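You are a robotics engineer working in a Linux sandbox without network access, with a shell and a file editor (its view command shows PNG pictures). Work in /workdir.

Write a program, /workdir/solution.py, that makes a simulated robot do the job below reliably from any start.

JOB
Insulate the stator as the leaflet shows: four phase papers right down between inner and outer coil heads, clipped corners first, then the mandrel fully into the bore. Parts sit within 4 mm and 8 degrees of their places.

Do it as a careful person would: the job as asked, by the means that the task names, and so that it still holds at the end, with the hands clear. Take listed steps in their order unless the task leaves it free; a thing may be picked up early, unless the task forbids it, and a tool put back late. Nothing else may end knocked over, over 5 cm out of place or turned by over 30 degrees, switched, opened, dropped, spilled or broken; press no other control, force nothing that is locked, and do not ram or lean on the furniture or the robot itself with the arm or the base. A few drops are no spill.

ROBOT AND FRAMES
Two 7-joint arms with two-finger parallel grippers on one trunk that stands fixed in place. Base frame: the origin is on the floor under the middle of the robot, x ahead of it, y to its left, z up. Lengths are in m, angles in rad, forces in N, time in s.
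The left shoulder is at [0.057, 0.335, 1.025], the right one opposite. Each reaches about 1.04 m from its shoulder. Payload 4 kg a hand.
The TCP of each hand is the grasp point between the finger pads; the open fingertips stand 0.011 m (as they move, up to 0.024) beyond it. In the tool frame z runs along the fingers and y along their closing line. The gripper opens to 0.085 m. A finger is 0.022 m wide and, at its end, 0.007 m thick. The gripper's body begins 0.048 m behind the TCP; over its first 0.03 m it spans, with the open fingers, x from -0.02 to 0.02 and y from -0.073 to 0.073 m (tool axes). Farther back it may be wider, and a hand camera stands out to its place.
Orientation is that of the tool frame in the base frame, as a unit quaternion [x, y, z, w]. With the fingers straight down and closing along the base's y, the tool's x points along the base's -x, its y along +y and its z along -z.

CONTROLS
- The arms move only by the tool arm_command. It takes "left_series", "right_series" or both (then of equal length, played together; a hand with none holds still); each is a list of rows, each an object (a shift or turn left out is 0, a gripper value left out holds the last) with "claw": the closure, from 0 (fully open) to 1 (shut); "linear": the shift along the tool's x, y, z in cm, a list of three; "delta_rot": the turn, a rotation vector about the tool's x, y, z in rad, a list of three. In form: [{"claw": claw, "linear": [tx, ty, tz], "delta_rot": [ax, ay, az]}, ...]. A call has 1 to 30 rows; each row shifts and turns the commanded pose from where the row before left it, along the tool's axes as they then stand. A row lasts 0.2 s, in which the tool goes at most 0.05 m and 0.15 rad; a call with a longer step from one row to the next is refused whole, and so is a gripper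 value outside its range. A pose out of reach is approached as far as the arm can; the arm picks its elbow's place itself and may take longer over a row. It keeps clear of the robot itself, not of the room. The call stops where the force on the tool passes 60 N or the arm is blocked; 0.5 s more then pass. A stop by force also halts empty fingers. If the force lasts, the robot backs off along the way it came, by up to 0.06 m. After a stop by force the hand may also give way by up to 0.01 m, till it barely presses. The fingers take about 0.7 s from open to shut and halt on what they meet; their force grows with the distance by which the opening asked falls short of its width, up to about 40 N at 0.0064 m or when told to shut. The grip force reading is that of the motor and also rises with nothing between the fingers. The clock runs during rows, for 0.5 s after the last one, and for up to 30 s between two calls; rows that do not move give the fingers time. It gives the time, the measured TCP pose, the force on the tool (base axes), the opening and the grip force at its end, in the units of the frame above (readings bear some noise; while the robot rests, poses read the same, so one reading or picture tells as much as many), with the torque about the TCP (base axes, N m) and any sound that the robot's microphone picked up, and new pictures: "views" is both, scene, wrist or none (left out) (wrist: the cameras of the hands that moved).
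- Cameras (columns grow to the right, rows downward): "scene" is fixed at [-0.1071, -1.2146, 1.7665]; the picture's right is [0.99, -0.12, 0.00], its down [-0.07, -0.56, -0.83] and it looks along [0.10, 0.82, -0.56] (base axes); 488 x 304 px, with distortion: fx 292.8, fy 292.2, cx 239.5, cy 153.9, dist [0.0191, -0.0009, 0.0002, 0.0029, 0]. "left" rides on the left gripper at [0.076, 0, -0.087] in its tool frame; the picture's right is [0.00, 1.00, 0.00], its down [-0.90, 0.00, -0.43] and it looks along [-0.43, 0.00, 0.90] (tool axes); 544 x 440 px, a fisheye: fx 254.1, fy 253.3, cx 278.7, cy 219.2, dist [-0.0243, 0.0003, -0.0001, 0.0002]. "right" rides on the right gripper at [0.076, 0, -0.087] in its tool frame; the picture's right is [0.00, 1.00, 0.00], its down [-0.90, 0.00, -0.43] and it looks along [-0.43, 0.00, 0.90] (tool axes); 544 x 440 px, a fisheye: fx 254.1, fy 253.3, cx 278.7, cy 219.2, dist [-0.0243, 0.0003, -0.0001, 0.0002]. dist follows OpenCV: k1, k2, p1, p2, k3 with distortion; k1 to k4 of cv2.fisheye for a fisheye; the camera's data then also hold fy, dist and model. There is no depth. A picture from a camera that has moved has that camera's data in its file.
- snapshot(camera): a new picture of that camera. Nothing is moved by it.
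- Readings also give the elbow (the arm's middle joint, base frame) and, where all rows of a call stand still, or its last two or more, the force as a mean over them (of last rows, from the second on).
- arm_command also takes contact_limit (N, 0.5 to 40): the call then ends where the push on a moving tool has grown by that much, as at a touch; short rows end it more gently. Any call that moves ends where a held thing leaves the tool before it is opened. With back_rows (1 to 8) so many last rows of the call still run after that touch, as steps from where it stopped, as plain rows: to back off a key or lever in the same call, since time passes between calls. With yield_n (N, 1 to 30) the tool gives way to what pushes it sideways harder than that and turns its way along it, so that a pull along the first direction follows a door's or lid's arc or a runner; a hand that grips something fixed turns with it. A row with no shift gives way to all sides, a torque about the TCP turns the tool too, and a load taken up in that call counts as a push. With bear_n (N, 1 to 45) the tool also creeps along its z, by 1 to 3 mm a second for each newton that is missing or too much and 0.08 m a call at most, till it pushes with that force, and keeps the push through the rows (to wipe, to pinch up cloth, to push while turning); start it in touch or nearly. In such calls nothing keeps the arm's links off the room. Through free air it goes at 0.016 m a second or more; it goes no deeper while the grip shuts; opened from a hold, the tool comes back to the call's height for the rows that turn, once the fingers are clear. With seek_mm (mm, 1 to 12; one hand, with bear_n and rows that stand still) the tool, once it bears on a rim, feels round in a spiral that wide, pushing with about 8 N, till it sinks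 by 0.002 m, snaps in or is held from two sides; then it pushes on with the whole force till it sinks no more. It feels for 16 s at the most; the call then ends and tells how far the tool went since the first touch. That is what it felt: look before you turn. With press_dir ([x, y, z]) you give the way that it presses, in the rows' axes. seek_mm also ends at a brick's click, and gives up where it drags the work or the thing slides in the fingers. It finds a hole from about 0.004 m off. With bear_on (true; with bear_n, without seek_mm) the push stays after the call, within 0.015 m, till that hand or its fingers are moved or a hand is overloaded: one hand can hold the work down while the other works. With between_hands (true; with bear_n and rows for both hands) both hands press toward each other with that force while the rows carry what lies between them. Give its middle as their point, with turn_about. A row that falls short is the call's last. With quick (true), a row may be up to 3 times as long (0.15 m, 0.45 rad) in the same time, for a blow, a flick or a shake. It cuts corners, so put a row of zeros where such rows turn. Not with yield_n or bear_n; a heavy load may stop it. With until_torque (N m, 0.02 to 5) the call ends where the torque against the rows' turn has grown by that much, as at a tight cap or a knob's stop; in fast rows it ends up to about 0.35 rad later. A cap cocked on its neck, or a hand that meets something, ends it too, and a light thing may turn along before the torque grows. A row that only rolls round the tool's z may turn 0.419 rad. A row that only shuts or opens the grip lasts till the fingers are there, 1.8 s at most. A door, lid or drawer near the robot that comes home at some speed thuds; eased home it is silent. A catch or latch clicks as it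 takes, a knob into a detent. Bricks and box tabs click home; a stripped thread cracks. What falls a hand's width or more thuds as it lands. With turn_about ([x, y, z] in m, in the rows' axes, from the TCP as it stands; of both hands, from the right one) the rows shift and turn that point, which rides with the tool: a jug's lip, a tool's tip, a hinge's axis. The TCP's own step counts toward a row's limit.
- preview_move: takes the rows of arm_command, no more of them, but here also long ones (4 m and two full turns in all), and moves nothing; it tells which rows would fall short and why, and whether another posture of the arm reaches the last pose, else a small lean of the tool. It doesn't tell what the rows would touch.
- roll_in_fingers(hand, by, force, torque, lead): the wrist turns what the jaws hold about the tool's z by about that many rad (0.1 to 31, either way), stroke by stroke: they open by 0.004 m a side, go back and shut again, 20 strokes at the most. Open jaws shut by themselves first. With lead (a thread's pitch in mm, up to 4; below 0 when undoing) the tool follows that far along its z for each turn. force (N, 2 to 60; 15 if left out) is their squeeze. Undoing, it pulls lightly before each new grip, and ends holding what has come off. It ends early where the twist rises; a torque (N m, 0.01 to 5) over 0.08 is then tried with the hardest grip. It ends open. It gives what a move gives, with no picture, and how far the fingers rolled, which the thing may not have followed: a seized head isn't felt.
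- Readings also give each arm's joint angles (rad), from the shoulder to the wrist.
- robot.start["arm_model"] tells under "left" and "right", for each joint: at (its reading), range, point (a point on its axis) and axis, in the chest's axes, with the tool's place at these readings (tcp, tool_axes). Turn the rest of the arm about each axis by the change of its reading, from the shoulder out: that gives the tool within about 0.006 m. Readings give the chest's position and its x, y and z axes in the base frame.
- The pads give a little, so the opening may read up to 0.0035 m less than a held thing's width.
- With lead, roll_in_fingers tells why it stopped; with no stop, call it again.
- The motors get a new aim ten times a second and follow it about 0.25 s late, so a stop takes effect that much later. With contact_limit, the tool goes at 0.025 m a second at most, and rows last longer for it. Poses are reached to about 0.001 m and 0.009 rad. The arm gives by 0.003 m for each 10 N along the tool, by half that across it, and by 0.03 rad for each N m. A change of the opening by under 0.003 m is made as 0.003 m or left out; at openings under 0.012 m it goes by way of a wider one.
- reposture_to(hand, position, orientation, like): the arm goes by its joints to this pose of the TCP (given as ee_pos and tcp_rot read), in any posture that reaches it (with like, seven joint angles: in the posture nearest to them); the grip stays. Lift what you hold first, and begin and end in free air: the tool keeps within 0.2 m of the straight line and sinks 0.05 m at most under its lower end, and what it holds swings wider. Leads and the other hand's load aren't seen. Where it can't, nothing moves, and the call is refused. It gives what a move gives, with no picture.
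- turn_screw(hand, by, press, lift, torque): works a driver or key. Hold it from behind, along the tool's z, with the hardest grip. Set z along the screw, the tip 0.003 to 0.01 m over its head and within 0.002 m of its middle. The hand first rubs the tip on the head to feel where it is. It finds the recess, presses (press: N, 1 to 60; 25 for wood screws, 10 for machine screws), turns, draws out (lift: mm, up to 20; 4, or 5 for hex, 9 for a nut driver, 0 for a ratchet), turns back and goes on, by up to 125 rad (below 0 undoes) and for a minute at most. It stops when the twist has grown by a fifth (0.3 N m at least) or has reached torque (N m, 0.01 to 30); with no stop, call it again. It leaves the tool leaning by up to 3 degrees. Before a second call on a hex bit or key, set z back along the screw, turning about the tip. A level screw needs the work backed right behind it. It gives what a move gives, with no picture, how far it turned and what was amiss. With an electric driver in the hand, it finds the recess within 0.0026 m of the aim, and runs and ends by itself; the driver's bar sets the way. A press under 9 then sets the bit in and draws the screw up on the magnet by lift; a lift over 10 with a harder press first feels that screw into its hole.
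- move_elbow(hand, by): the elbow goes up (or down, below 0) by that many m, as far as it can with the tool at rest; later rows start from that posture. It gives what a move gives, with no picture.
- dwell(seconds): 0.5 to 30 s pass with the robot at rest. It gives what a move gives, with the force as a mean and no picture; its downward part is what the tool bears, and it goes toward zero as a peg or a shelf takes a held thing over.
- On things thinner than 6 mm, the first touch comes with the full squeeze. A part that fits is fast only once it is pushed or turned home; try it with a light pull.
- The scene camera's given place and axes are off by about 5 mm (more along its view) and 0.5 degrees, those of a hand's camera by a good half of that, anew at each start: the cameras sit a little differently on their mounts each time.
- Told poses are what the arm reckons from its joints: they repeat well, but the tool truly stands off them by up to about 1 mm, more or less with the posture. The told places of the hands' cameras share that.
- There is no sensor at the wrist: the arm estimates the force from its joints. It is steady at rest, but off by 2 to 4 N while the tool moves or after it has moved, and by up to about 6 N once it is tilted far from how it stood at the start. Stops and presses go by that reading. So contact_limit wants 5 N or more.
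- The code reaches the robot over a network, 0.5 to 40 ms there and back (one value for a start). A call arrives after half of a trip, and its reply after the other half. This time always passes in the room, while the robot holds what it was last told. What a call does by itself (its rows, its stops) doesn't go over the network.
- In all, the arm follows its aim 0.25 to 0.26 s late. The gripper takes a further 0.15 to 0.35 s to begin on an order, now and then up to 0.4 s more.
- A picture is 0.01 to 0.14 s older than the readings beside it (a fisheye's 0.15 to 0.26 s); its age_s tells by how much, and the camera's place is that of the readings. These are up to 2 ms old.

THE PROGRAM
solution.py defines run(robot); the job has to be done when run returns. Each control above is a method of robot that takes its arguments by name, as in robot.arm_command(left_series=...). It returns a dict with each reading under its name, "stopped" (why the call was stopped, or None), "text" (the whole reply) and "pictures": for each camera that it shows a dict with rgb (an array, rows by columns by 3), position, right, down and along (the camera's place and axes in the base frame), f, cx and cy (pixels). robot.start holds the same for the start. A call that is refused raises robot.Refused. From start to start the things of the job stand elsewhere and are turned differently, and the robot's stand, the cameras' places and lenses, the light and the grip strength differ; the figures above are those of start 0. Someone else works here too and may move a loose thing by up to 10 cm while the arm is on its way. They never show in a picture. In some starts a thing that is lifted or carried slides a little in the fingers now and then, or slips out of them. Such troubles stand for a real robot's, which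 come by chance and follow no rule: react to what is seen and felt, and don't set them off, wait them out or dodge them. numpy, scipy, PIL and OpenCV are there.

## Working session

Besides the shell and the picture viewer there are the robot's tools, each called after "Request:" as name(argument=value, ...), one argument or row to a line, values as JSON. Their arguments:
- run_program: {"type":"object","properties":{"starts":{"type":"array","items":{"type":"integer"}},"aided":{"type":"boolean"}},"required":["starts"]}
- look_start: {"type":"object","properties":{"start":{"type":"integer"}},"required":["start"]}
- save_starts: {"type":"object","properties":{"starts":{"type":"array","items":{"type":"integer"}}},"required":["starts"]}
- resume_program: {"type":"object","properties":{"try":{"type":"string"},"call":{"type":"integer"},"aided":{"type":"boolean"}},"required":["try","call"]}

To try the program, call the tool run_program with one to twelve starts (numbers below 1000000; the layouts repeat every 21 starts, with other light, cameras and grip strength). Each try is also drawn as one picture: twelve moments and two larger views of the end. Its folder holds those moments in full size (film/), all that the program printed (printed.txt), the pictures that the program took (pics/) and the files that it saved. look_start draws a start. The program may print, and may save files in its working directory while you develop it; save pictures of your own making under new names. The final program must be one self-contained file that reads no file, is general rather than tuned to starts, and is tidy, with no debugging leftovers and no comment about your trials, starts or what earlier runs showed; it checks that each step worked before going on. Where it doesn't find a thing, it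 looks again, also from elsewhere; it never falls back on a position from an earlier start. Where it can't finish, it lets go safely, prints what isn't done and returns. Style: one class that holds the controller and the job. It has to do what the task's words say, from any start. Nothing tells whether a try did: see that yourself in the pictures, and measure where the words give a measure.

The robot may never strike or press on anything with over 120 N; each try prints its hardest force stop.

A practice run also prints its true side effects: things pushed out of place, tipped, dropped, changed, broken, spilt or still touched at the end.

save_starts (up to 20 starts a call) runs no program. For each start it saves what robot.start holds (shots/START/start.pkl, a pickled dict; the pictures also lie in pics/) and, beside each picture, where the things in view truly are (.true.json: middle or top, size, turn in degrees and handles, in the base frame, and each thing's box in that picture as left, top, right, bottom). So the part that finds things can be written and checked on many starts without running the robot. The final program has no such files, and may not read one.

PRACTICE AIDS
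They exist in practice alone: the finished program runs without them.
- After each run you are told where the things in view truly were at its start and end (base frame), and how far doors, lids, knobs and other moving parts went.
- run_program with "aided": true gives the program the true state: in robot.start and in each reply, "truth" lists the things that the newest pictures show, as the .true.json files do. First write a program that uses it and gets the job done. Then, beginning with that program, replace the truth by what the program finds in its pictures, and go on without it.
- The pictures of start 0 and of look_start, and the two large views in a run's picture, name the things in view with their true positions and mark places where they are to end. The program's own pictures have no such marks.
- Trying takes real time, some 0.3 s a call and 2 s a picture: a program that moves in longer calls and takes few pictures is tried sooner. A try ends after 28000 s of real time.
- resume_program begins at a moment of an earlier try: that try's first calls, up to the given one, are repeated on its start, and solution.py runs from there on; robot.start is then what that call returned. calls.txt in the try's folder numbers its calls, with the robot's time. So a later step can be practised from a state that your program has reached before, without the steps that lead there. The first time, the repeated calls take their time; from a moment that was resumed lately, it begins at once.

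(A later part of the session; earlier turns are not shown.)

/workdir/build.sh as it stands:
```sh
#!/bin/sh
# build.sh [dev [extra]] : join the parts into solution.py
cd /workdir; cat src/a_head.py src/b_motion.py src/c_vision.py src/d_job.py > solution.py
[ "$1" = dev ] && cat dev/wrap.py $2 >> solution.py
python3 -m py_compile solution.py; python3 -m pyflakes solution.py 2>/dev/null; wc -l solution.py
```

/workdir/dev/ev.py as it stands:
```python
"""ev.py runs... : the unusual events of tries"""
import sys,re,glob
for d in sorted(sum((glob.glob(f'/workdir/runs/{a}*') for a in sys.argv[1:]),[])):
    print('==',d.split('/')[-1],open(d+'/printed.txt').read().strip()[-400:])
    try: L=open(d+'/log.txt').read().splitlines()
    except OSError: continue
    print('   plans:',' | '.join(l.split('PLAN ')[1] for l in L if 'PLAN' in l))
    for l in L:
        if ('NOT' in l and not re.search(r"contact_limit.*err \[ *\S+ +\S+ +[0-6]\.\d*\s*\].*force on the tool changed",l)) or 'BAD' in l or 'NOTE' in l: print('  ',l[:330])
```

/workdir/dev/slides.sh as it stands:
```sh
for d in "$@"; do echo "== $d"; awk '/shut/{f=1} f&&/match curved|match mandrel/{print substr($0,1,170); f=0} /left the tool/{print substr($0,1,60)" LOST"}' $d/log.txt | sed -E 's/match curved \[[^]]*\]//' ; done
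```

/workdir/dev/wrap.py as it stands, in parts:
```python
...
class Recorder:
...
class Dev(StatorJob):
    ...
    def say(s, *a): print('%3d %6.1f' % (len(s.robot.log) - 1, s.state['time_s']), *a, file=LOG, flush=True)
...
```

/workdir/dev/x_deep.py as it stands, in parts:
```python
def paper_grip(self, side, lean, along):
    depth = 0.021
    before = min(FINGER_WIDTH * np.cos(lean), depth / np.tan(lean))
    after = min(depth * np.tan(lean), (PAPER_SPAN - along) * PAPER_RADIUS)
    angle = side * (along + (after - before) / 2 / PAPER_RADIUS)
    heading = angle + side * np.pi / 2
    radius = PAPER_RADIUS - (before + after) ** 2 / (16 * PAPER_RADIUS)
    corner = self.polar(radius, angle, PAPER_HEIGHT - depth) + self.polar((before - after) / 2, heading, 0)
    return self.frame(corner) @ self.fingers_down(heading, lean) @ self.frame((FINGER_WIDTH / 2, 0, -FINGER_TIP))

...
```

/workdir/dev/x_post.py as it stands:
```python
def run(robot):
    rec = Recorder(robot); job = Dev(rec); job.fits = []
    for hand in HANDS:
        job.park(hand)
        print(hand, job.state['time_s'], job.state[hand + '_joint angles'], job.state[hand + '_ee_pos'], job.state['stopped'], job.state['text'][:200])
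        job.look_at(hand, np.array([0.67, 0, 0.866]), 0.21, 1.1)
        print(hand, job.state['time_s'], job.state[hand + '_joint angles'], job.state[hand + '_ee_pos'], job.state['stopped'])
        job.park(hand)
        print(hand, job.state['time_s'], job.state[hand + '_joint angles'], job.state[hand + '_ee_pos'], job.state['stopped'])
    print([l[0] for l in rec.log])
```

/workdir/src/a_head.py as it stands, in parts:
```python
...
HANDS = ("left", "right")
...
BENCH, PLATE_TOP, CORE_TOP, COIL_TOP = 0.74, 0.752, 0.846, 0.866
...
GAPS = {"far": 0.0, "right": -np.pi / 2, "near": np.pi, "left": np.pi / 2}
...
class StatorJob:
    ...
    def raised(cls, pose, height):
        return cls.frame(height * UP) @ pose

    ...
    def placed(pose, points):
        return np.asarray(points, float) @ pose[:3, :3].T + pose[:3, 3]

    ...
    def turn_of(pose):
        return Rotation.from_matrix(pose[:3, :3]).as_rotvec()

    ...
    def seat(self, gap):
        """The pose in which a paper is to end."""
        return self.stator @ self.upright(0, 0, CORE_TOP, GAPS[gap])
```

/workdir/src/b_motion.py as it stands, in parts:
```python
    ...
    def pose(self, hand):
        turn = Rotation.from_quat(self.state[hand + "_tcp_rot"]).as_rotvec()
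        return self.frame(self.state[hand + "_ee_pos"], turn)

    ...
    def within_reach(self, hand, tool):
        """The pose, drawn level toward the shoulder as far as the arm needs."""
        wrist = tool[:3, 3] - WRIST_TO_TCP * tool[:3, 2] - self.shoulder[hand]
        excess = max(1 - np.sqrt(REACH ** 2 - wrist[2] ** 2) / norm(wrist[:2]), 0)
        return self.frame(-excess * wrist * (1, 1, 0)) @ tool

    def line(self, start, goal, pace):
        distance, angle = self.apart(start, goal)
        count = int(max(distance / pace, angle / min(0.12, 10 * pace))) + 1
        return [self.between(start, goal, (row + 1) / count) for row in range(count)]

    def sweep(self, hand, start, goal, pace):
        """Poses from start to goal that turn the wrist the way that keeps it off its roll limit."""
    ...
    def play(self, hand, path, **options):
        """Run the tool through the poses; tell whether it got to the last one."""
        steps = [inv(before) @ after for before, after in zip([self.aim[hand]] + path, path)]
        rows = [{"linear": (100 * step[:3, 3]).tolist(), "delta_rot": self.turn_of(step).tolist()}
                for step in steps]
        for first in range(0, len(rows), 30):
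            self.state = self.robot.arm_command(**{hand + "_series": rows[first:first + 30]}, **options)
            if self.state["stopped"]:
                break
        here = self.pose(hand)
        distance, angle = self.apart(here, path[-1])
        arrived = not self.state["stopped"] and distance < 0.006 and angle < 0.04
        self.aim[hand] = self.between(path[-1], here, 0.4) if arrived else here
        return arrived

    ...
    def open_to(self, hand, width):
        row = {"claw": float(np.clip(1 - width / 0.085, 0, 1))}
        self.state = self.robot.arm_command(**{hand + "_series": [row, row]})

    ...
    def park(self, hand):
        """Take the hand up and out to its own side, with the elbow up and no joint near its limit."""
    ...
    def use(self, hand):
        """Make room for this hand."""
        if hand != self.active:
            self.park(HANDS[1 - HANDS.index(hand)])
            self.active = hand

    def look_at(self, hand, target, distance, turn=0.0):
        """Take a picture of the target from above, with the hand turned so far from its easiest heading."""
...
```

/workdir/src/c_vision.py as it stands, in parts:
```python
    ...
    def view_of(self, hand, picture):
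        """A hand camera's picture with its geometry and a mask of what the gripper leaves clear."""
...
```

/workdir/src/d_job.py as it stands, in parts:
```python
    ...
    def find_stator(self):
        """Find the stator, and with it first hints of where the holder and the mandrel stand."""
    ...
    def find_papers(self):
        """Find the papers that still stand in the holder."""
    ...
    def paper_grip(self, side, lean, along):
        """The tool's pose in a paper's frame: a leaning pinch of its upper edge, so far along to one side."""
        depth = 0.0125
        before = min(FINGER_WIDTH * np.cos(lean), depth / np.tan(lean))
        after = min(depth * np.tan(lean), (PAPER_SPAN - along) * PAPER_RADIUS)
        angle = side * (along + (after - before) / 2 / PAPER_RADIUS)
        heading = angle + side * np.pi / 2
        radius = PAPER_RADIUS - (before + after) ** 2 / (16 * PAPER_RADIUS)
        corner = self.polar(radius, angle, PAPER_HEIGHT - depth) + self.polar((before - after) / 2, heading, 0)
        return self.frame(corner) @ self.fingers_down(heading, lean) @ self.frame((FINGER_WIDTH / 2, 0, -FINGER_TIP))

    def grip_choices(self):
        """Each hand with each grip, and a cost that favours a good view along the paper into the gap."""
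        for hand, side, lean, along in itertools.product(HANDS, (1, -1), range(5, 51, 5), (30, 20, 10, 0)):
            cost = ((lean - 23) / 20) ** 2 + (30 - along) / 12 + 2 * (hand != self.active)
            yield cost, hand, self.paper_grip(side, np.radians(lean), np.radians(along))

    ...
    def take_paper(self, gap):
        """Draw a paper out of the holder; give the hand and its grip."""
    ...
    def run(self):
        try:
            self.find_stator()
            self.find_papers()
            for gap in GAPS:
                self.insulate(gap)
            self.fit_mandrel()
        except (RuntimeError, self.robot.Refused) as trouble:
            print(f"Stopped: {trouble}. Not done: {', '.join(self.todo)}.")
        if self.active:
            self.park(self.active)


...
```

```bash
cd /workdir && python3 dev/ev.py 016 | grep -v "contact_limit': 6" | awk '/^==/{n=0} /^   +[0-9]+ +[0-9.]+ /{if(n++>2)next} {print}' | grep -v "^ *File\|^ *~\|^ *\^\|^$" | cut -c1-250; tail -12 runs/016_start21/log.txt | cut -c1-330; sh dev/slides.sh runs/016_start{18,19,21,27,28,30,31,37} | cut -c1-110
```

```text
== 016_start11 nd((name, kw, s.pack(r))); s.truth = r.get('truth', s.truth)
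Refused: it found no way there; nothing moved
END stator [ 0.718   0.0807 -0.0003] todo ['right', 'near', 'left', 'mandrel'] time 132.4 calls 116
   plans: far left 3 lean 40 at 18 | right left 0 lean 20 at -7
     9   22.1 play left 15  NOT [0.646 0.02  0.955] err [-5.1 54.1  4.6] 0.612 [-0.7, 0.3, 1.8] 0.0852 [0.66 1.32 1.53] [ 3.1 -1.1  1.7  1.3  1.4  1.6 -1.3] 
    44   77.1 play left 26  NOT [0.711 0.032 0.922] err [-72.3 103.2  38. ] 0.951 [-0.8, 0.7, 1.0] 0.0029 [0.64 0.96 0.53] [ 3.1 -1.2  1.5  1.1  1.5  1.9 -1.9] 
    47   79.2 play left 27  NOT [0.712 0.031 0.917] err [-68.7 100.8  41.5] 0.919 [-1.4, -0.7, 0.7] 0.0029 [0.64 0.93 0.53] [ 3.1 -1.1  1.7  1.1  1.3  1.7 -1.9] 
== 016_start12 Stopped: no paper could be taken from the holder. Not done: right, near, left, mandrel.
END stator [ 0.67   -0.0223 -0.0039] todo ['right', 'near', 'left', 'mandrel'] time 117.2 calls 57
   plans: far left 3 lean 35 at 15 | right left 0 lean 20 at -7 | right left 0 lean 20 at -7 | right left 0 lean 20 at -7 | right left 0 lean 20 at -7 | right left 0 lean 20 at -7
     9   21.2 play left 15  NOT [ 0.59  -0.072  0.955] err [ 5.1 81.9  6.7] 0.934 [1.0, -1.4, -0.9] 0.0851 [0.66 1.33 1.52] [ 3.1 -1.1  1.6  1.4  1.4  1.5 -1. ] 
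    34   59.8 play left 41  NOT [0.626 0.183 0.833] err [ 100.2 -209.2   34.6] 2.328 [31.4, -7.6, 23.5] 0.0864 [0.66 1.45 2.44] [ 3.  -1.3  1.7  1.   1.1  1.1 -0.6] 
    35   62.9 play left 13  NOT [0.566 0.238 0.954] err [-11.    0.8 -17.8] 0.045 [2.7, 0.6, -2.4] 0.0203 [ 0.46  0.63 -0.  ] [ 2.4 -0.9  1.6  1.8  1.2  1.1 -0.9] 
== 016_start18 Stopped: the mandrel was lost. Not done: mandrel.
END stator [ 0.7194 -0.0199 -0.0005] todo ['mandrel'] time 201.4 calls 113
   plans: far left 3 lean 40 at 18 | right left 0 lean 25 at -10 | near left 0 lean 15 at -5 | left left 0 lean 20 at 7 | mandrel left lean 25
   111  196.2 play left 18  NOT [ 0.719 -0.02   0.983] err [-105.4 -188.4  -47.2] 0.171 [1.2, -0.2, 0.0] 0.0048 [ 0.66  0.99 -0.04] [ 0.8  0.9 -0.   0.9  0.1  0.9 -0.1] stopped in row 4 (left hand): the held thing left the tool; the commanded pose is
== 016_start19 END stator [0.6706 0.0307 0.0002] todo [] time 228.3 calls 136
   plans: far left 3 lean 35 at 15 | right left 0 lean 10 at -2 | near left 1 lean 5 at 0 | left left 0 lean 20 at 7 | mandrel left lean 20 | mandrel right lean 20
== 016_start20 Stopped: no paper could be taken from the holder. Not done: right, near, left, mandrel.
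END stator [ 0.7193 -0.0217  0.003 ] todo ['right', 'near', 'left', 'mandrel'] time 117.3 calls 57
   plans: far left 3 lean 40 at 18 | right left 0 lean 20 at -7 | right left 0 lean 20 at -7 | right left 0 lean 20 at -7 | right left 0 lean 20 at -7 | right left 0 lean 20 at -7
     9   21.4 play left 12  NOT [ 0.638 -0.049  0.963] err [ 6.  64.2 -0.6] 0.767 [0.8, -0.6, 1.8] 0.0851 [0.67 1.25 1.13] [ 3.1 -1.1  1.6  1.2  1.3  1.4 -0.8] 
    34   61.6 play left 41  NOT [0.61  0.142 0.833] err [ 149.5 -140.8   61.3] 2.209 [0.0, 0.7, 4.2] 0.0226 [0.66 1.46 2.48] [ 3.  -1.3  1.8  1.   1.   1.  -0.6] stopped in row 11 (left hand): the force on the tool passed its limit at 70 N (the readi
    39   71.9 play left 29  NOT [0.609 0.141 0.833] err [-12.6  16.  125.8] 0.504 [0.3, 1.4, 1.3] 0.0204 [0.66 1.45 2.47] [ 3.1 -1.2  1.6  1.1  1.3  2.  -2.5] 
== 016_start21 Stopped: a paper was lost. Not done: right, near, left, mandrel.
END stator [ 0.6699 -0.0194 -0.002 ] todo ['right', 'near', 'left', 'mandrel'] time 103.7 calls 63
   plans: far left 3 lean 35 at 15 | right left 0 lean 20 at -7
    60   96.5 play left 1  NOT [ 0.661 -0.068  0.913] err [ 0.7 -0.1  0. ] 0.007 [1.9, 1.7, 1.3] 0.0 [0.71 1.39 0.56] [ 0.8  1.1  0.6  0.6 -0.3  1.4 -0.4] stopped in row 1 (left hand): the held thing left the tool; the commanded pose is now the measu
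== 016_start27 END stator [ 0.6704  0.0304 -0.001 ] todo [] time 211.0 calls 124
   plans: far left 1 lean 30 at 13 | right left 2 lean 15 at -5 | near left 1 lean 5 at 0 | left left 0 lean 20 at 7 | mandrel right lean 20
== 016_start28 END stator [ 0.6684 -0.1192  0.0007] todo [] time 208.3 calls 123
   plans: far right 0 lean 25 at -10 | right right 2 lean 5 at 0 | near right 0 lean 20 at 7 | left right 0 lean 10 at 2 | mandrel right lean 5
== 016_start29 ppend((name, kw, s.pack(r))); s.truth = r.get('truth', s.truth)
Refused: it found no way there; nothing moved
END stator [0.6694 0.0309 0.0008] todo ['right', 'near', 'left', 'mandrel'] time 134.9 calls 122
   plans: far left 2 lean 30 at 13 | right left 0 lean 20 at -7
     9   21.8 play left 15  NOT [ 0.597 -0.022  0.963] err [-4.3 59.   0.3] 0.698 [-0.6, 0.6, -1.2] 0.0851 [0.65 1.31 1.47] [ 3.1 -1.   1.6  1.4  1.3  1.5 -1.2] 
    44   76.1 play left 24  NOT [ 0.663 -0.018  0.922] err [-64.8 146.2  37.8] 0.994 [0.2, 0.4, -1.0] 0.0029 [0.63 0.94 0.67] [ 3.1 -1.1  1.6  1.2  1.4  1.8 -2.1] 
    48   79.4 play left 34  NOT [ 0.662 -0.019  0.917] err [-46.8 142.4  38.2] 0.877 [-0.3, -0.9, 0.6] 0.0029 [0.62 0.88 0.72] [ 3.1 -1.1  1.6  1.2  1.4  1.8 -2. ] 
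== 016_start30 END stator [ 0.6694 -0.1194 -0.0001] todo [] time 206.9 calls 125
   plans: far right 0 lean 25 at -10 | right right 0 lean 10 at -2 | near right 0 lean 15 at 5 | left right 0 lean 15 at 5 | mandrel right lean 10
== 016_start31 END stator [ 0.6701 -0.0692 -0.0011] todo [] time 208.8 calls 127
   plans: far left 2 lean 35 at 15 | right left 0 lean 25 at -10 | near left 0 lean 20 at -7 | left left 0 lean 20 at 7 | mandrel right lean 15
== 016_start37 END stator [ 0.7208 -0.1207 -0.0018] todo [] time 244.0 calls 135
   plans: far left 3 lean 45 at 20 | right right 0 lean 15 at -5 | near right 0 lean 15 at 5 | left left 0 lean 30 at 13 | mandrel right lean 15
 44   81.2 play left 21  ok [ 0.663 -0.068  0.922] err [ 0.1  0.5 -0.3] 0.004 [2.1, 0.8, 0.2] 0.0007 [0.66 1.07 0.71] [ 0.9  0.9  0.6  0.9 -0.3  1.1 -0.4] 
 46   82.2 stator ok (124, 129, 160) [ 0.67   -0.0195] -0.12 cam [ 0.2  0.1 -3.6 -0.7  6.3 -4.6] drift [-0.2  0.1 -0. ]
 46   82.2 match curved [ 0.6728 -0.0656  0.9011] yaw -85.3 tilt 4.2 c 66 l 0.92 moved [ 3.  -0.7 -0.5] [-1.3  2.7 -5.8] TRUE-est [ -1.8  -0.4 -20.1] -83.0 5
 50   87.5 play left 16 {'contact_limit': 6} NOT [ 0.662 -0.069  0.885] err [-0.1 -0.8 21. ] 0.009 [4.5, 0.3, 1.5] 0.0007 [0.67 1.09 0.61] [ 0.9  1.   0.6  0.9 -0.3  1.1 -0.3] stopped in row 11 (left hand): the force on the tool changed by as much as was asked; the commanded pose now lies on the row's line, as far along as t
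 53   89.6 stator ok (125, 131, 166) [ 0.6699 -0.0194] -0.12 cam [ 0.3  0.1 -3.6 -0.9  6.  -4.8] drift [ 0.  -0.1  0.1]
 53   89.6 match curved [ 0.6701 -0.0683  0.8945] yaw -90.4 tilt 2.0 c 67 l 0.95 moved [ 0.4  1.7 -0.7] [-2.2  1.1 -0.5] TRUE-est [ -3.1   2.3 -20.5] -91.0 4
 55   92.9 play left 16 {'contact_limit': 6} NOT [ 0.662 -0.068  0.884] err [-0.7 -0.1 21.8] 0.007 [2.6, 1.1, 0.9] 0.0007 [0.68 1.17 0.62] [ 0.9  1.   0.6  0.8 -0.3  1.2 -0.4] stopped in row 10 (left hand): the force on the tool changed by as much as was asked; the commanded pose now lies on the row's line, as far along as t
 58   94.8 stator ok (124, 129, 167) [ 0.6699 -0.0194] -0.12 cam [ 0.3  0.  -3.6 -1.   5.9 -5. ] drift [-0.1 -0.1  0.1]
 58   94.8 match curved [ 0.6718 -0.0687  0.8968] yaw -90.0 tilt 4.2 c 65 l 0.89 moved [ 2.3  1.8 -2.4] [-2.5  2.8 -1.2] TRUE-est [ -3.8   2.7 -23.8] -92.0 8
 60   96.5 play left 1  NOT [ 0.661 -0.068  0.913] err [ 0.7 -0.1  0. ] 0.007 [1.9, 1.7, 1.3] 0.0 [0.71 1.39 0.56] [ 0.8  1.1  0.6  0.6 -0.3  1.4 -0.4] stopped in row 1 (left hand): the held thing left the tool; the commanded pose is now the measured one
 61   98.9 play left 16 {'contact_limit': 6} NOT [ 0.661 -0.068  0.882] err [ 0.6 -0.9 19.8] 0.006 [1.5, 1.3, 2.0] 0.0 [0.7  1.31 0.58] [ 0.8  1.1  0.6  0.6 -0.3  1.3 -0.4] stopped in row 10 (left hand): the force on the tool changed by as much as was asked; the commanded pose now lies on the row's line, as far along as t
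 62  103.7 play left 21  ok [0.39  0.455 1.125] err [-1.6 -0.6  0.3] 0.003 [2.3, 1.1, 0.7] 0.0 [ 0.54  1.54 -0.  ] [ 0.4  0.1  0.8  1.5 -0.1  1.5  0.1] 
== runs/016_start18
 25   46.9  yaw -0.6 tilt 3.1 c 107 l 0.92 moved [ 2.2  0.7 -0.1] [-0.9 -3.  -0.1] TRUE-est [ 0.4 -1.2 -1. ] -
 44   80.3  yaw -89.6 tilt 0.6 c 81 l 0.94 moved [-0.1 -0.7 -0.1] [ 0.1  0.4 -0.2] TRUE-est [ 1.3 -0.   0.9] -
 64  115.0  yaw -179.3 tilt 5.9 c 97 l 0.95 moved [ 1.2  0.5 -0.4] [-0.6  5.9 -0.8] TRUE-est [ 1.7  0.3 -0.1] 
 81  142.5  yaw 89.1 tilt 0.3 c 67 l 0.90 moved [ 1.3 -0.1 -0.5] [-0.   0.   0.7] TRUE-est [ 0.  -0.5 -0.8] 90
111  196.2 play left 18  NOT [ 0.719 -0.02   0.983] err [-10 LOST
== runs/016_start19
 25   47.6  yaw -0.7 tilt 3.9 c 151 l 0.96 moved [ 2.2 -0.6 -0.4] [-1.2 -3.7  0.3] TRUE-est [-0.5 -1.4 -0.3] -
 44   79.4  yaw -90.3 tilt 2.1 c 91 l 0.97 moved [ 0.9 -0.8  0.1] [0.4 2.2 0.6] TRUE-est [-1.4 -0.6  0.6] -91.
 63  111.5  yaw 179.6 tilt 1.1 c 105 l 0.96 moved [ 0.1 -0.6 -0.3] [0.8 0.4 0.5] TRUE-est [-0.6 -0.3 -0.7] 180
 81  138.4  yaw 89.0 tilt 0.5 c 93 l 0.96 moved [ 3.7 -0.3 -0.1] [-0.5  0.5  0.9] TRUE-est [-1.8 -0.6 -1.8] 89
125  211.8 match mandrel [0.6703 0.0308 0.9426] yaw 0.2 tilt 0.5 c 40 l 0.85 moved [-1.4 -0.5  3.4] [0.2 0.  0
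== runs/016_start21
 26   48.6  yaw -0.2 tilt 3.9 c 109 l 0.98 moved [ 1.6  0.5 -1.1] [-1.  -3.6 -0.6] TRUE-est [ 0.6 -1.3 -2.1] 0
 46   82.2  yaw -85.3 tilt 4.2 c 66 l 0.92 moved [ 3.  -0.7 -0.5] [-1.3  2.7 -5.8] TRUE-est [ -1.8  -0.4 -20.1
 60   96.5 play left 1  NOT [ 0.661 -0.068  0.913] err [ 0.7 LOST
== runs/016_start27
 26   48.2  yaw -0.4 tilt 2.2 c 123 l 0.97 moved [-0.1 -0.9  0.7] [-0.9 -2.2 -0.2] TRUE-est [-1.1 -0.4  1.4] 0
 44   82.0  yaw -88.7 tilt 1.0 c 69 l 0.95 moved [ 2.  -0.6  0.2] [ 0.9 -1.  -0.8] TRUE-est [-0.9 -0.7 -1. ] -
 64  116.6  yaw -179.4 tilt 0.5 c 97 l 0.95 moved [-0.2 -0.2 -0.2] [ 0.4  0.2 -0.3] TRUE-est [ 0.1 -0.2 -0.4] 
 84  144.3  yaw 89.6 tilt 1.0 c 77 l 0.93 moved [ 2.8 -0.2  0.5] [-0.1  0.8  0.3] TRUE-est [-1.5 -0.6 -0.3] 89
115  195.0 match mandrel [0.6702 0.0307 0.9421] yaw 0.1 tilt 0.1 c 34 l 0.88 moved [-1.9 -0.6  3. ] [-0.   0.2
== runs/016_start28
 26   53.3  yaw 0.2 tilt 0.8 c 98 l 0.95 moved [ 1.  -0.4  0.3] [-0.1  1.  -0. ] TRUE-est [ 1.2 -1.8  1. ] 0.0
 44   81.7  yaw -90.6 tilt 1.3 c 50 l 0.94 moved [-0.8 -0.1  0. ] [ 0.6 -1.1  0.9] TRUE-est [ 1.6 -0.5  0.6] -
 64  114.1  yaw -179.9 tilt 1.0 c 125 l 0.95 moved [ 1.1 -0.4 -0. ] [-0.2  0.8 -0.2] TRUE-est [ 1.6 -1.3  0.3]
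 84  146.8  yaw 88.8 tilt 1.2 c 90 l 0.96 moved [ 0.5 -0.4  0.2] [-0.4  1.2  1.2] TRUE-est [ 2.  -0.9  1. ] 89
114  193.0 match mandrel [ 0.6673 -0.1189  0.9435] yaw 0.2 tilt 0.9 c 48 l 0.89 moved [-0.1 -1.   2.2] [-0.  -
== runs/016_start30
 26   52.8  yaw -0.8 tilt 5.6 c 100 l 0.97 moved [ 0.9 -0.6  0.6] [0.1 5.7 1.1] TRUE-est [-0.4 -1.3 -0.2] -1.0
 45   82.3  yaw -90.5 tilt 0.9 c 104 l 0.98 moved [-1.2  0.1  0.3] [0.7 0.2 0.9] TRUE-est [ 0.3 -0.6  0.2] -91
 65  113.6  yaw 179.3 tilt 3.5 c 132 l 0.95 moved [ 2.3 -0.2 -0.5] [-0.1  3.7  0.6] TRUE-est [ 0.6 -1.6 -0.6] 
 84  145.1  yaw 89.4 tilt 2.4 c 81 l 0.91 moved [ 1.3 -0.6 -0.7] [0.3 2.7 0.5] TRUE-est [-0.  -0.9 -1.1] 90.0 
114  190.7 match mandrel [ 0.6682 -0.1191  0.9426] yaw 0.2 tilt 1.0 c 43 l 0.88 moved [ 0.4 -0.7  2. ] [-0.2 -
== runs/016_start31
 25   48.2  yaw -1.0 tilt 2.5 c 142 l 0.99 moved [ 1.1 -0.2 -1.4] [-1.6 -2.1 -0.1] TRUE-est [-0.6 -1.  -1.3] -
 46   81.0  yaw -90.8 tilt 0.7 c 88 l 0.95 moved [ 0.3 -0.9 -0.9] [ 0.2 -0.4  1. ] TRUE-est [-0.6 -0.8 -0.4] -
 65  113.4  yaw 179.4 tilt 1.1 c 87 l 0.92 moved [-2.1 -0.3 -0.2] [0.7 0.8 0.8] TRUE-est [ 0.1 -1.   2. ] 178.
 83  141.2  yaw 89.4 tilt 0.4 c 103 l 0.94 moved [ 2.9 -0.5  0.6] [-0.1 -0.3  0.5] TRUE-est [-1.4 -0.9 -1.5] 8
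118  193.9 match mandrel [ 0.6688 -0.0691  0.9425] yaw 0.0 tilt 0.3 c 40 l 0.87 moved [-0.9 -0.4  2.7] [ 0.  -
== runs/016_start37
 36   71.4  yaw 1.4 tilt 1.8 c 88 l 0.89 moved [ 0.4 -0.4 -0.2] [ 0.1 -1.4 -2. ] TRUE-est [-0.7  1.5 -0.3] 2.0
 56  109.2  yaw -89.9 tilt 0.2 c 67 l 0.96 moved [ 1.6 -0.1  0.5] [ 0.4  0.1 -0.3] TRUE-est [-0.9  0.8  0.1] -
 75  140.9  yaw 179.3 tilt 1.0 c 93 l 0.96 moved [0.5 0.2 0.1] [-0.9 -0.8  0.2] TRUE-est [0.1 0.6 0.3] 180.0 1
 95  175.7  yaw 90.8 tilt 3.7 c 107 l 0.98 moved [ 0.2  0.2 -0.3] [-0.   3.8 -1.2] TRUE-est [-1.9  0.1  0.2] 9
125  227.5 match mandrel [ 0.7198 -0.1206  0.9425] yaw 0.2 tilt 0.3 c 37 l 0.86 moved [-0.7 -0.3  2.6] [-0.1 -
```

```bash
cd /workdir && python3 - <<'E'
s=open('src/d_job.py').read()
s=s.replace('''        try:
            self.find_stator()
''','''        try:
            for hand in HANDS:
                self.park(hand)
            self.find_stator()
''')
s=s.replace("depth = 0.0125","depth = 0.021")
open('src/d_job.py','w').write(s)
s=open('src/b_motion.py').read()
s=s.replace('''        if hand != self.active:
            self.park(HANDS[1 - HANDS.index(hand)])
            self.active = hand
''','''        if self.active not in (hand, None):
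            self.park(self.active)
        self.active = hand
''')
open('src/b_motion.py','w').write(s)
s=open('src/c_vision.py').read()
print(s.count('self.pose(hand)'))
E
grep -n "start\[" src/*.py
```

```text
1
src/d_job.py:19:            yield [self.view_of(hand, self.robot.start["pictures"][hand]) for hand in HANDS]
```

```bash
cd /workdir && python3 - <<'E'
s=open('src/d_job.py').read()
s=s.replace('''            for hand in HANDS:
                self.park(hand)
            self.find_stator()
''','''            self.find_stator()
''')
s=s.replace('''            yield [self.view_of(hand, self.robot.start["pictures"][hand]) for hand in HANDS]
''','''            views = [self.view_of(hand, self.robot.start["pictures"][hand]) for hand in HANDS]
            for hand in HANDS:
                self.park(hand)
            yield views
''')
s=s.replace('''range(5, 51, 5), (30, 20, 10, 0)):
            cost = ((lean - 23) / 20) ** 2 + (30 - along) / 12 + 2 * (hand != self.active)''','''range(5, 51, 5), (20, 10, 0)):
            cost = ((lean - 18) / 20) ** 2 + abs(10 - along) / 12 + 2 * (hand != self.active)''')
open('src/d_job.py','w').write(s)
E
cat > dev/x_drop.py <<'E'

def run(robot):
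    rec = Recorder(robot); job = s = Dev(rec); job.fits = []
    rng = np.random.default_rng(int(abs(robot.start['pictures']['left']['position'][0]) * 1e7))
    try:
        s.find_stator(); s.find_papers()
        for gap in GAPS:
            hand, grip = s.take_paper(gap)
            goal = s.raised(s.seat(gap) @ grip, 0.035); start = s.aim[hand]; level = 0.94
            up, over = (s.within_reach(hand, s.raised(tool, max(level - tool[2, 3], 0))) for tool in (start, goal))
            path = s.line(start, up, 0.03) + [up] + s.sweep(hand, up, over, 0.03) + [over]
            n = int(rng.integers(2, min(20, len(path) - 3)))
            steps = [inv(a) @ b for a, b in zip([start] + path, path[:n + 4])]
            rows = [{"linear": (100 * st[:3, 3]).tolist(), "delta_rot": s.turn_of(st).tolist(), 'claw': 1.0 if i < n else 0.92} for i, st in enumerate(steps)]
            s.state = rec.arm_command(**{hand + '_series': rows}); s.aim[hand] = s.pose(hand)
            at = s.aim[hand][:3, 3].copy()
            s.open_to(hand, 0.085)
            s.look_at(hand, np.r_[at[:2], BENCH], 0.33)
            known = getattr(s, 'known', []) + [s.placed(p, (0.0467, 0, 0.018)) for p in s.papers]
            T = [t for t in rec.truth if 'curved' in t['name'] and all(norm(np.array(t['centre']) - k) > 0.008 for k in known)]
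            s.say('DROP', gap, 'row', n, 'of', len(path), 'at', at.round(3), [(t['centre'], t['yaw'], t['tilt'], t['foot_top_z']) for t in T], 'r %.3f' % (norm(np.array(T[0]['centre'][:2]) - s.belief[:2]) if T else 0))
            s.known = getattr(s, 'known', []) + [np.array(t['centre']) for t in T]
            if T:
                for turn in (-1.0, 1.0):
                    s.look_at(hand, np.array(T[0]['centre']), 0.2, turn)
                s.say('SHOTS', len(rec.log) - 1)
            s.todo.remove(gap)
    except Exception:
        print(traceback.format_exc()[-200:])
    pickle.dump(dict(log=rec.log, fits=job.fits, belief=job.belief), open('record.pkl', 'wb'))
E
./build.sh dev dev/x_drop.py
```

```text
1011 solution.py
```

Request:
run_program(
  starts=[0,3,7,11,13,15,17],
  aided=true,
)

```text
start 0: the program ran to its end; ended at 195 s after 99 calls; force stops 1, the hardest at 60 N; side effects: none; picture: runs/017_start0/film.png
truly, at the start (base frame, m): curved phase paper middle [0.528, 0.207, 0.77], turned -24.0 degrees; curved phase paper middle [0.565, 0.191, 0.77], turned -24.0 degrees; curved phase paper middle [0.601, 0.174, 0.77], turned -24.0 degrees; curved phase paper middle [0.638, 0.158, 0.77], turned -24.0 degrees; short stepped mandrel middle [0.641, -0.29, 0.793], turned 126.0 degrees; phase paper holder middle [0.582, 0.183, 0.752], turned -24.0 degrees
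truly, at the end (base frame, m): curved phase paper middle [0.606, 0.064, 0.752], turned -52.0 degrees; curved phase paper middle [0.564, 0.19, 0.77], turned -27.0 degrees; curved phase paper middle [0.589, 0.125, 0.751], turned 77.0 degrees; curved phase paper middle [0.662, 0.109, 0.75], turned 10.0 degrees; short stepped mandrel middle [0.641, -0.29, 0.793], turned 126.0 degrees; phase paper holder middle [0.582, 0.184, 0.752], turned -25.0 degrees; cream terminal board middle [0.61, 0.43, 0.751], turned -10.0 degrees; ball bearing middle [0.56, -0.49, 0.744], turned -90.0 degrees; ball bearing middle [0.56, -0.56, 0.744], turned -90.0 degrees; preload washer middle [0.56, -0.64, 0.759], turned -90.0 degrees
truly, parts that move: brown spares mailer right front ear turns from 90 (shut) to 0 (open) degrees: -0 at the start, -0 to -0 on the way, -0 at the end; brown spares mailer right inner wall turns from 90 (shut) to 0 (open) degrees: 0 at the start, 0 to 0 on the way, 0 at the end; brown spares mailer right wall top turns from 90 (shut) to 0 (open) degrees: 0 at the start, 0 to 0 on the way, 0 at the end; brown spares mailer right outer wall turns from 90 (shut) to 0 (open) degrees: -0 at the start, -0 to -0 on the way, -0 at the end; brown spares mailer right back ear turns from 90 (shut) to 0 (open) degrees: 0 at the start, 0 to 0 on the way, 0 at the end; brown spares mailer right lid wing turns from 90 (shut) to 0 (open) degrees: 0 at the start, 0 to 0 on the way, 0 at the end

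start 3: the program ran to its end; ended at 202 s after 107 calls; force stops 0; side effects: none; picture: runs/017_start3/film.png
truly, at the start (base frame, m): curved phase paper middle [0.624, 0.16, 0.77], turned 29.0 degrees; curved phase paper middle [0.659, 0.18, 0.77], turned 29.0 degrees; curved phase paper middle [0.694, 0.199, 0.77], turned 29.0 degrees; curved phase paper middle [0.728, 0.219, 0.77], turned 29.0 degrees; short stepped mandrel middle [0.543, -0.249, 0.793], turned -105.0 degrees; cream terminal board middle [0.61, 0.38, 0.751], turned -10.0 degrees; phase paper holder middle [0.675, 0.189, 0.752], turned 29.0 degrees; brown spares mailer right inner wall middle [0.6, 0.498, 0.741], turned to 0.0 degrees (shut 90.0, open 0.0); brown spares mailer right wall top middle [0.6, 0.53, 0.741], turned to 0.0 degrees (shut 90.0, open 0.0); brown spares mailer right front ear middle [0.516, 0.57, 0.741], turned to -0.0 degrees (shut 90.0, open 0.0); brown spares mailer right outer wall middle [0.6, 0.562, 0.741], turned to -0.0 degrees (shut 90.0, open 0.0)
truly, at the end (base frame, m): curved phase paper middle [0.628, 0.038, 0.749], turned -90.0 degrees; curved phase paper middle [0.689, 0.197, 0.77], turned 28.0 degrees; curved phase paper middle [0.709, 0.208, 0.768], turned -5.0 degrees; short stepped mandrel middle [0.543, -0.249, 0.793], turned -105.0 degrees; phase paper holder middle [0.67, 0.187, 0.752], turned 28.0 degrees; cream terminal board middle [0.61, 0.38, 0.751], turned -10.0 degrees; brown spares mailer right inner wall middle [0.6, 0.498, 0.741], turned to 0.0 degrees (shut 90.0, open 0.0); brown spares mailer right wall top middle [0.6, 0.53, 0.741], turned to 0.0 degrees (shut 90.0, open 0.0); magnet wire reel middle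 [1.05, 0.31, 0.798], turned 180.0 degrees; brown spares mailer right back ear middle [0.684, 0.57, 0.741], turned to 0.0 degrees (shut 90.0, open 0.0); brown spares mailer right outer wall middle [0.6, 0.562, 0.741], turned to -0.0 degrees (shut 90.0, open 0.0); brown spares mailer right lid wing middle [0.77, 0.582, 0.741], turned to 0.0 degrees (shut 90.0, open 0.0); leaflet middle [0.946, -0.12, 0.873], turned -99.0 degrees; brown spares mailer right front ear middle [0.516, 0.57, 0.741], turned to -0.0 degrees (shut 90.0, open 0.0); ball bearing middle [0.56, -0.54, 0.744], turned -90.0 degrees; ball bearing middle [0.56, -0.61, 0.744], turned -90.0 degrees
truly, parts that move: brown spares mailer right inner wall turns from 90 (shut) to 0 (open) degrees: 0 at the start, 0 to 0 on the way, 0 at the end; brown spares mailer right wall top turns from 90 (shut) to 0 (open) degrees: 0 at the start, 0 to 0 on the way, 0 at the end; brown spares mailer right front ear turns from 90 (shut) to 0 (open) degrees: -0 at the start, -0 to -0 on the way, -0 at the end; brown spares mailer right outer wall turns from 90 (shut) to 0 (open) degrees: -0 at the start, -0 to -0 on the way, -0 at the end; brown spares mailer right back ear turns from 90 (shut) to 0 (open) degrees: 0 at the start, 0 to 0 on the way, 0 at the end; brown spares mailer right lid wing turns from 90 (shut) to 0 (open) degrees: 0 at the start, 0 to 0 on the way, 0 at the end; brown spares mailer back wall turns from 90 (shut) to 0 (open) degrees: -0 at the start, -0 to -0 on the way, -0 at the end; brown spares mailer lid turns from 90 (shut) to 0 (open) degrees: -0 at the start, -0 to -0 on the way, -0 at the end
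                ~~~~~~~~~~~~^^^^^
  File "solution.py", line 764, in take_paper
    raise RuntimeError("no paper could be taken from the holder")
RuntimeError: no paper could be taken from the holder

start 7: the program ran to its end; ended at 220 s after 112 calls; force stops 0; side effects: ph stator is still touched; picture: runs/017_start7/film.png
truly, at the start (base frame, m): curved phase paper middle [0.5, 0.022, 0.77], turned 19.0 degrees; curved phase paper middle [0.538, 0.035, 0.77], turned 19.0 degrees; curved phase paper middle [0.575, 0.048, 0.77], turned 19.0 degrees; curved phase paper middle [0.613, 0.061, 0.77], turned 19.0 degrees; short stepped mandrel middle [0.558, -0.345, 0.793], turned -78.0 degrees; phase paper holder middle [0.555, 0.041, 0.752], turned 19.0 degrees; cream terminal board middle [0.61, 0.33, 0.751], turned -10.0 degrees; brown spares mailer right inner wall middle [0.6, 0.448, 0.741], turned to 0.0 degrees (shut 90.0, open 0.0); brown spares mailer right wall top middle [0.6, 0.48, 0.741], turned to 0.0 degrees (shut 90.0, open 0.0)
truly, at the end (base frame, m): curved phase paper middle [0.577, -0.047, 0.746], turned -40.0 degrees; curved phase paper middle [0.518, 0.023, 0.767], turned -71.0 degrees; curved phase paper middle [0.604, 0.007, 0.752], turned 100.0 degrees; curved phase paper middle [0.634, 0.08, 0.752], turned -158.0 degrees; short stepped mandrel middle [0.558, -0.345, 0.793], turned -78.0 degrees; phase paper holder middle [0.552, 0.04, 0.752], turned 19.0 degrees; leaflet middle [0.936, -0.131, 0.873], turned -88.0 degrees; brown spares mailer right front ear middle [0.516, 0.52, 0.741], turned to -0.0 degrees (shut 90.0, open 0.0); cream terminal board middle [0.61, 0.33, 0.751], turned -10.0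 degrees; brown spares mailer right inner wall middle [0.6, 0.448, 0.741], turned to 0.0 degrees (shut 90.0, open 0.0); brown spares mailer right wall top middle [0.6, 0.48, 0.741], turned to 0.0 degrees (shut 90.0, open 0.0); brown spares mailer front wall middle [0.515, 0.63, 0.741], turned to 0.0 degrees (shut 90.0, open 0.0); brown spares mailer right outer wall middle [0.6, 0.512, 0.741], turned to -0.0 degrees (shut 90.0, open 0.0)
truly, parts that move: brown spares mailer right inner wall turns from 90 (shut) to 0 (open) degrees: 0 at the start, 0 to 0 on the way, 0 at the end; brown spares mailer right wall top turns from 90 (shut) to 0 (open) degrees: 0 at the start, 0 to 0 on the way, 0 at the end; brown spares mailer right front ear turns from 90 (shut) to 0 (open) degrees: -0 at the start, -0 to -0 on the way, -0 at the end; brown spares mailer right outer wall turns from 90 (shut) to 0 (open) degrees: -0 at the start, -0 to -0 on the way, -0 at the end; brown spares mailer front wall turns from 90 (shut) to 0 (open) degrees: 0 at the start, 0 to 0 on the way, 0 at the end; brown spares mailer right back ear turns from 90 (shut) to 0 (open) degrees: 0 at the start, 0 to 0 on the way, 0 at the end

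start 11: the program ran to its end; ended at 211 s after 87 calls; force stops 0; side effects: none; picture: runs/017_start11/film.png
truly, at the start (base frame, m): curved phase paper middle [0.576, 0.229, 0.77], turned 11.0 degrees; curved phase paper middle [0.615, 0.236, 0.77], turned 11.0 degrees; curved phase paper middle [0.654, 0.244, 0.77], turned 11.0 degrees; curved phase paper middle [0.694, 0.251, 0.77], turned 11.0 degrees; short stepped mandrel middle [0.612, -0.114, 0.793], turned -101.0 degrees; phase paper holder middle [0.633, 0.24, 0.752], turned 11.0 degrees; cream terminal board middle [0.66, 0.53, 0.751], turned -10.0 degrees
truly, at the end (base frame, m): curved phase paper middle [0.574, 0.228, 0.77], turned 11.0 degrees; curved phase paper middle [0.613, 0.235, 0.77], turned 11.0 degrees; curved phase paper middle [0.653, 0.243, 0.77], turned 11.0 degrees; curved phase paper middle [0.784, 0.238, 0.744], turned -39.0 degrees; short stepped mandrel middle [0.612, -0.114, 0.793], turned -101.0 degrees; phase paper holder middle [0.631, 0.239, 0.752], turned 11.0 degrees; cream terminal board middle [0.66, 0.53, 0.751], turned -10.0 degrees; leaflet middle [0.967, 0.074, 0.873], turned -79.0 degrees; preload washer middle [0.61, -0.54, 0.759], turned -90.0 degrees; ball bearing middle [0.61, -0.46, 0.744], turned -90.0 degrees; brown spares mailer right inner wall middle [0.65, 0.648, 0.741], turned to 0.0 degrees (shut 90.0, open 0.0); ball bearing middle [0.61, -0.39, 0.744], turned -90.0 degrees; washer rest middle [0.61, -0.54, 0.749], turned -90.0 degrees
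truly, parts that move: brown spares mailer right inner wall turns from 90 (shut) to 0 (open) degrees: 0 at the start, 0 to 0 on the way, 0 at the end; brown spares mailer right wall top turns from 90 (shut) to 0 (open) degrees: 0 at the start, 0 to 0 on the way, 0 at the end; brown spares mailer right back ear turns from 90 (shut) to 0 (open) degrees: 0 at the start, 0 to 0 on the way, 0 at the end; brown spares mailer right outer wall turns from 90 (shut) to 0 (open) degrees: -0 at the start, -0 to -0 on the way, -0 at the end; brown spares mailer right lid wing turns from 90 (shut) to 0 (open) degrees: 0 at the start, 0 to 0 on the way, 0 at the end
                ~~~~~~~~~~~~^^^^^
  File "solution.py", line 764, in take_paper
    raise RuntimeError("no paper could be taken from the holder")
RuntimeError: no paper could be taken from the holder

start 13: the program ran to its end; ended at 209 s after 115 calls; force stops 2, the hardest at 63 N; side effects: none; picture: runs/017_start13/film.png
truly, at the start (base frame, m): curved phase paper middle [0.651, 0.266, 0.77], turned -14.0 degrees; curved phase paper middle [0.689, 0.257, 0.77], turned -14.0 degrees; curved phase paper middle [0.728, 0.247, 0.77], turned -14.0 degrees; curved phase paper middle [0.767, 0.238, 0.77], turned -14.0 degrees; short stepped mandrel middle [0.642, -0.154, 0.793], turned -105.0 degrees
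truly, at the end (base frame, m): curved phase paper middle [0.643, 0.208, 0.75], turned -39.0 degrees; curved phase paper middle [0.7, 0.147, 0.744], turned 75.0 degrees; curved phase paper middle [0.737, 0.122, 0.751], turned 92.0 degrees; curved phase paper middle [0.831, 0.162, 0.744], turned -121.0 degrees; short stepped mandrel middle [0.642, -0.154, 0.793], turned -105.0 degrees; phase paper holder middle [0.708, 0.252, 0.752], turned -13.0 degrees; cream terminal board middle [0.71, 0.48, 0.751], turned -10.0 degrees; leaflet middle [0.99, -0.051, 0.873], turned -104.0 degrees
truly, parts that move: brown spares mailer right inner wall turns from 90 (shut) to 0 (open) degrees: 0 at the start, 0 to 0 on the way, 0 at the end; brown spares mailer right wall top turns from 90 (shut) to 0 (open) degrees: 0 at the start, 0 to 0 on the way, 0 at the end; brown spares mailer right outer wall turns from 90 (shut) to 0 (open) degrees: -0 at the start, -0 to -0 on the way, -0 at the end; brown spares mailer right back ear turns from 90 (shut) to 0 (open) degrees: 0 at the start, 0 to 0 on the way, 0 at the end; brown spares mailer right lid wing turns from 90 (shut) to 0 (open) degrees: 0 at the start, 0 to 0 on the way, 0 at the end; brown spares mailer right front ear turns from 90 (shut) to 0 (open) degrees: -0 at the start, -0 to -0 on the way, -0 at the end

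start 15: the program ran to its end; ended at 195 s after 104 calls; force stops 0; side effects: none; picture: runs/017_start15/film.png
truly, at the start (base frame, m): curved phase paper middle [0.696, -0.348, 0.77], turned -72.0 degrees; curved phase paper middle [0.708, -0.386, 0.77], turned -72.0 degrees; curved phase paper middle [0.721, -0.424, 0.77], turned -72.0 degrees; curved phase paper middle [0.733, -0.462, 0.77], turned -72.0 degrees; short stepped mandrel middle [0.506, -0.627, 0.793], turned -131.0 degrees
truly, at the end (base frame, m): curved phase paper middle [0.714, -0.362, 0.768], turned 30.0 degrees; curved phase paper middle [0.668, -0.404, 0.756], turned 20.0 degrees; curved phase paper middle [0.709, -0.462, 0.764], turned -123.0 degrees; curved phase paper middle [0.674, -0.49, 0.749], turned 170.0 degrees; short stepped mandrel middle [0.506, -0.627, 0.793], turned -131.0 degrees; phase paper holder middle [0.713, -0.405, 0.752], turned -71.0 degrees; leaflet middle [0.756, -0.693, 0.873], turned -134.0 degrees
truly, parts that move: brown spares mailer right inner wall turns from 90 (shut) to 0 (open) degrees: 0 at the start, 0 to 0 on the way, 0 at the end; brown spares mailer right wall top turns from 90 (shut) to 0 (open) degrees: 0 at the start, 0 to 0 on the way, 0 at the end

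start 17: the program ran to its end; ended at 189 s after 97 calls; force stops 0; side effects: none; picture: runs/017_start17/film.png
truly, at the start (base frame, m): curved phase paper middle [0.538, 0.272, 0.77], turned -8.0 degrees; curved phase paper middle [0.577, 0.266, 0.77], turned -8.0 degrees; curved phase paper middle [0.617, 0.261, 0.77], turned -8.0 degrees; curved phase paper middle [0.657, 0.255, 0.77], turned -8.0 degrees; short stepped mandrel middle [0.627, -0.09, 0.793], turned -80.0 degrees; phase paper holder middle [0.596, 0.264, 0.752], turned -8.0 degrees; cream terminal board middle [0.66, 0.53, 0.751], turned -10.0 degrees
truly, at the end (base frame, m): curved phase paper middle [0.613, 0.161, 0.745], turned -31.0 degrees; curved phase paper middle [0.62, 0.194, 0.745], turned 3.0 degrees; curved phase paper middle [0.641, 0.218, 0.761], turned 72.0 degrees; curved phase paper middle [0.751, 0.215, 0.744], turned -134.0 degrees; short stepped mandrel middle [0.627, -0.09, 0.793], turned -80.0 degrees; phase paper holder middle [0.593, 0.262, 0.752], turned -7.0 degrees; cream terminal board middle [0.66, 0.53, 0.751], turned -10.0 degrees; leaflet middle [0.991, 0.009, 0.873], turned -109.0 degrees; preload washer middle [0.61, -0.54, 0.759], turned -90.0 degrees; ball bearing middle [0.61, -0.46, 0.744], turned -90.0 degrees; ball bearing middle [0.61, -0.39, 0.744], turned -90.0 degrees; washer rest middle [0.61, -0.54, 0.749], turned -90.0 degrees
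truly, parts that move: brown spares mailer right inner wall turns from 90 (shut) to 0 (open) degrees: 0 at the start, 0 to 0 on the way, 0 at the end; brown spares mailer right wall top turns from 90 (shut) to 0 (open) degrees: 0 at the start, 0 to 0 on the way, 0 at the end; brown spares mailer right outer wall turns from 90 (shut) to 0 (open) degrees: -0 at the start, -0 to -0 on the way, -0 at the end; brown spares mailer right back ear turns from 90 (shut) to 0 (open) degrees: 0 at the start, 0 to 0 on the way, 0 at the end; brown spares mailer right front ear turns from 90 (shut) to 0 (open) degrees: -0 at the start, -0 to -0 on the way, -0 at the end
```

```bash
cd /workdir && grep -h "DROP" runs/017*/log.txt | cut -c1-200
```

```text
 29   62.4 DROP far row 9 of 13 at [ 0.718 -0.006  0.94 ] [([0.663, 0.109, 0.75], 10.0, 90, [0.74, 0.759])] r 0.128
 53  108.7 DROP right row 9 of 17 at [0.627 0.005 0.939] [([0.606, 0.064, 0.752], -50.0, 62, [0.739, 0.764])] r 0.105
 72  143.0 DROP near row 3 of 32 at [0.569 0.17  0.94 ] [([0.565, 0.19, 0.77], -27.0, 0, [0.752, 0.788])] r 0.234
 93  183.1 DROP left row 17 of 26 at [0.653 0.06  0.94 ] [([0.589, 0.125, 0.751], 77.0, 112, [0.736, 0.766])] r 0.165
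 30   67.2 DROP far row 8 of 13 at [0.765 0.096 0.94 ] [([0.784, 0.238, 0.744], -39.0, 90, [0.74, 0.748])] r 0.170
 30   61.3 DROP far row 6 of 14 at [0.795 0.131 0.941] [([0.83, 0.161, 0.744], 59.0, 90, [0.739, 0.748])] r 0.145
 66  119.9 DROP right row 9 of 20 at [0.746 0.09  0.94 ] [([0.651, 0.266, 0.77], -14.0, 0, [0.752, 0.788]), ([0.737, 0.122, 0.751], 92.0, 93, [0.74, 0.761])] r 0.265
 86  154.0 DROP near row 9 of 34 at [0.7  0.19 0.94] [([0.7, 0.147, 0.744], -105.0, 90, [0.74, 0.748])] r 0.137
109  196.3 DROP left row 7 of 24 at [0.69  0.208 0.94 ] [([0.643, 0.208, 0.75], -39.0, 90, [0.74, 0.759])] r 0.220
 28   54.6 DROP far row 2 of 12 at [ 0.686 -0.369  0.941] [([0.714, -0.362, 0.768], -146.0, 90, [0.763, 0.773])] r 0.174
 47   86.4 DROP right row 5 of 17 at [ 0.658 -0.448  0.94 ] [([0.726, -0.437, 0.768], -129.0, 90, [0.761, 0.775])] r 0.161
 68  119.6 DROP near row 6 of 31 at [ 0.695 -0.456  0.941] [([0.709, -0.462, 0.764], -124.0, 91, [0.757, 0.772]), ([0.674, -0.49, 0.749], 170.0, 75, [0.736, 0.762])] r 0.144
 98  182.7 DROP left row 9 of 25 at [ 0.651 -0.395  0.94 ] [([0.668, -0.404, 0.756], 20.0, 40, [0.739, 0.773])] r 0.113
 28   60.1 DROP far row 6 of 13 at [0.736 0.145 0.939] [([0.751, 0.215, 0.744], -134.0, 90, [0.74, 0.748])] r 0.139
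 52  103.5 DROP right row 7 of 20 at [0.614 0.164 0.94 ] [([0.613, 0.161, 0.744], -31.0, 90, [0.74, 0.748])] r 0.135
 71  139.0 DROP near row 18 of 35 at [0.633 0.157 0.939] [([0.62, 0.195, 0.746], 3.0, 90, [0.74, 0.751])] r 0.153
 91  177.3 DROP left row 15 of 23 at [0.697 0.153 0.94 ] [([0.641, 0.218, 0.761], 72.0, 130, [0.741, 0.781])] r 0.160
 30   61.1 DROP far row 3 of 16 at [0.722 0.172 0.94 ] [([0.731, 0.218, 0.782], 26.0, 0, [0.764, 0.8])] r 0.295
 50   98.0 DROP right row 19 of 26 at [ 0.651 -0.092  0.94 ] [([0.664, -0.077, 0.756], -167.0, 90, [0.751, 0.76])] r 0.008
 69  136.1 DROP near row 19 of 40 at [0.638 0.048 0.94 ] [([0.628, 0.038, 0.749], -90.0, 75, [0.737, 0.761]), ([0.709, 0.208, 0.768], -5.0, 90, [0.764, 0.772])] r 0.116
 41   82.3 DROP far row 6 of 15 at [ 0.624 -0.065  0.94 ] [([0.577, -0.047, 0.746], -40.0, 90, [0.735, 0.756])] r 0.118
 65  128.5 DROP right row 9 of 24 at [0.616 0.057 0.94 ] [([0.634, 0.08, 0.752], -162.0, 120, [0.739, 0.766])] r 0.203
 85  168.4 DROP near row 4 of 33 at [0.545 0.023 0.94 ] [([0.518, 0.024, 0.767], -70.0, 90, [0.763, 0.772])] r 0.209
106  207.7 DROP left row 14 of 18 at [ 0.667 -0.069  0.94 ] [([0.604, 0.007, 0.752], 100.0, 108, [0.735, 0.768])] r 0.143
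```

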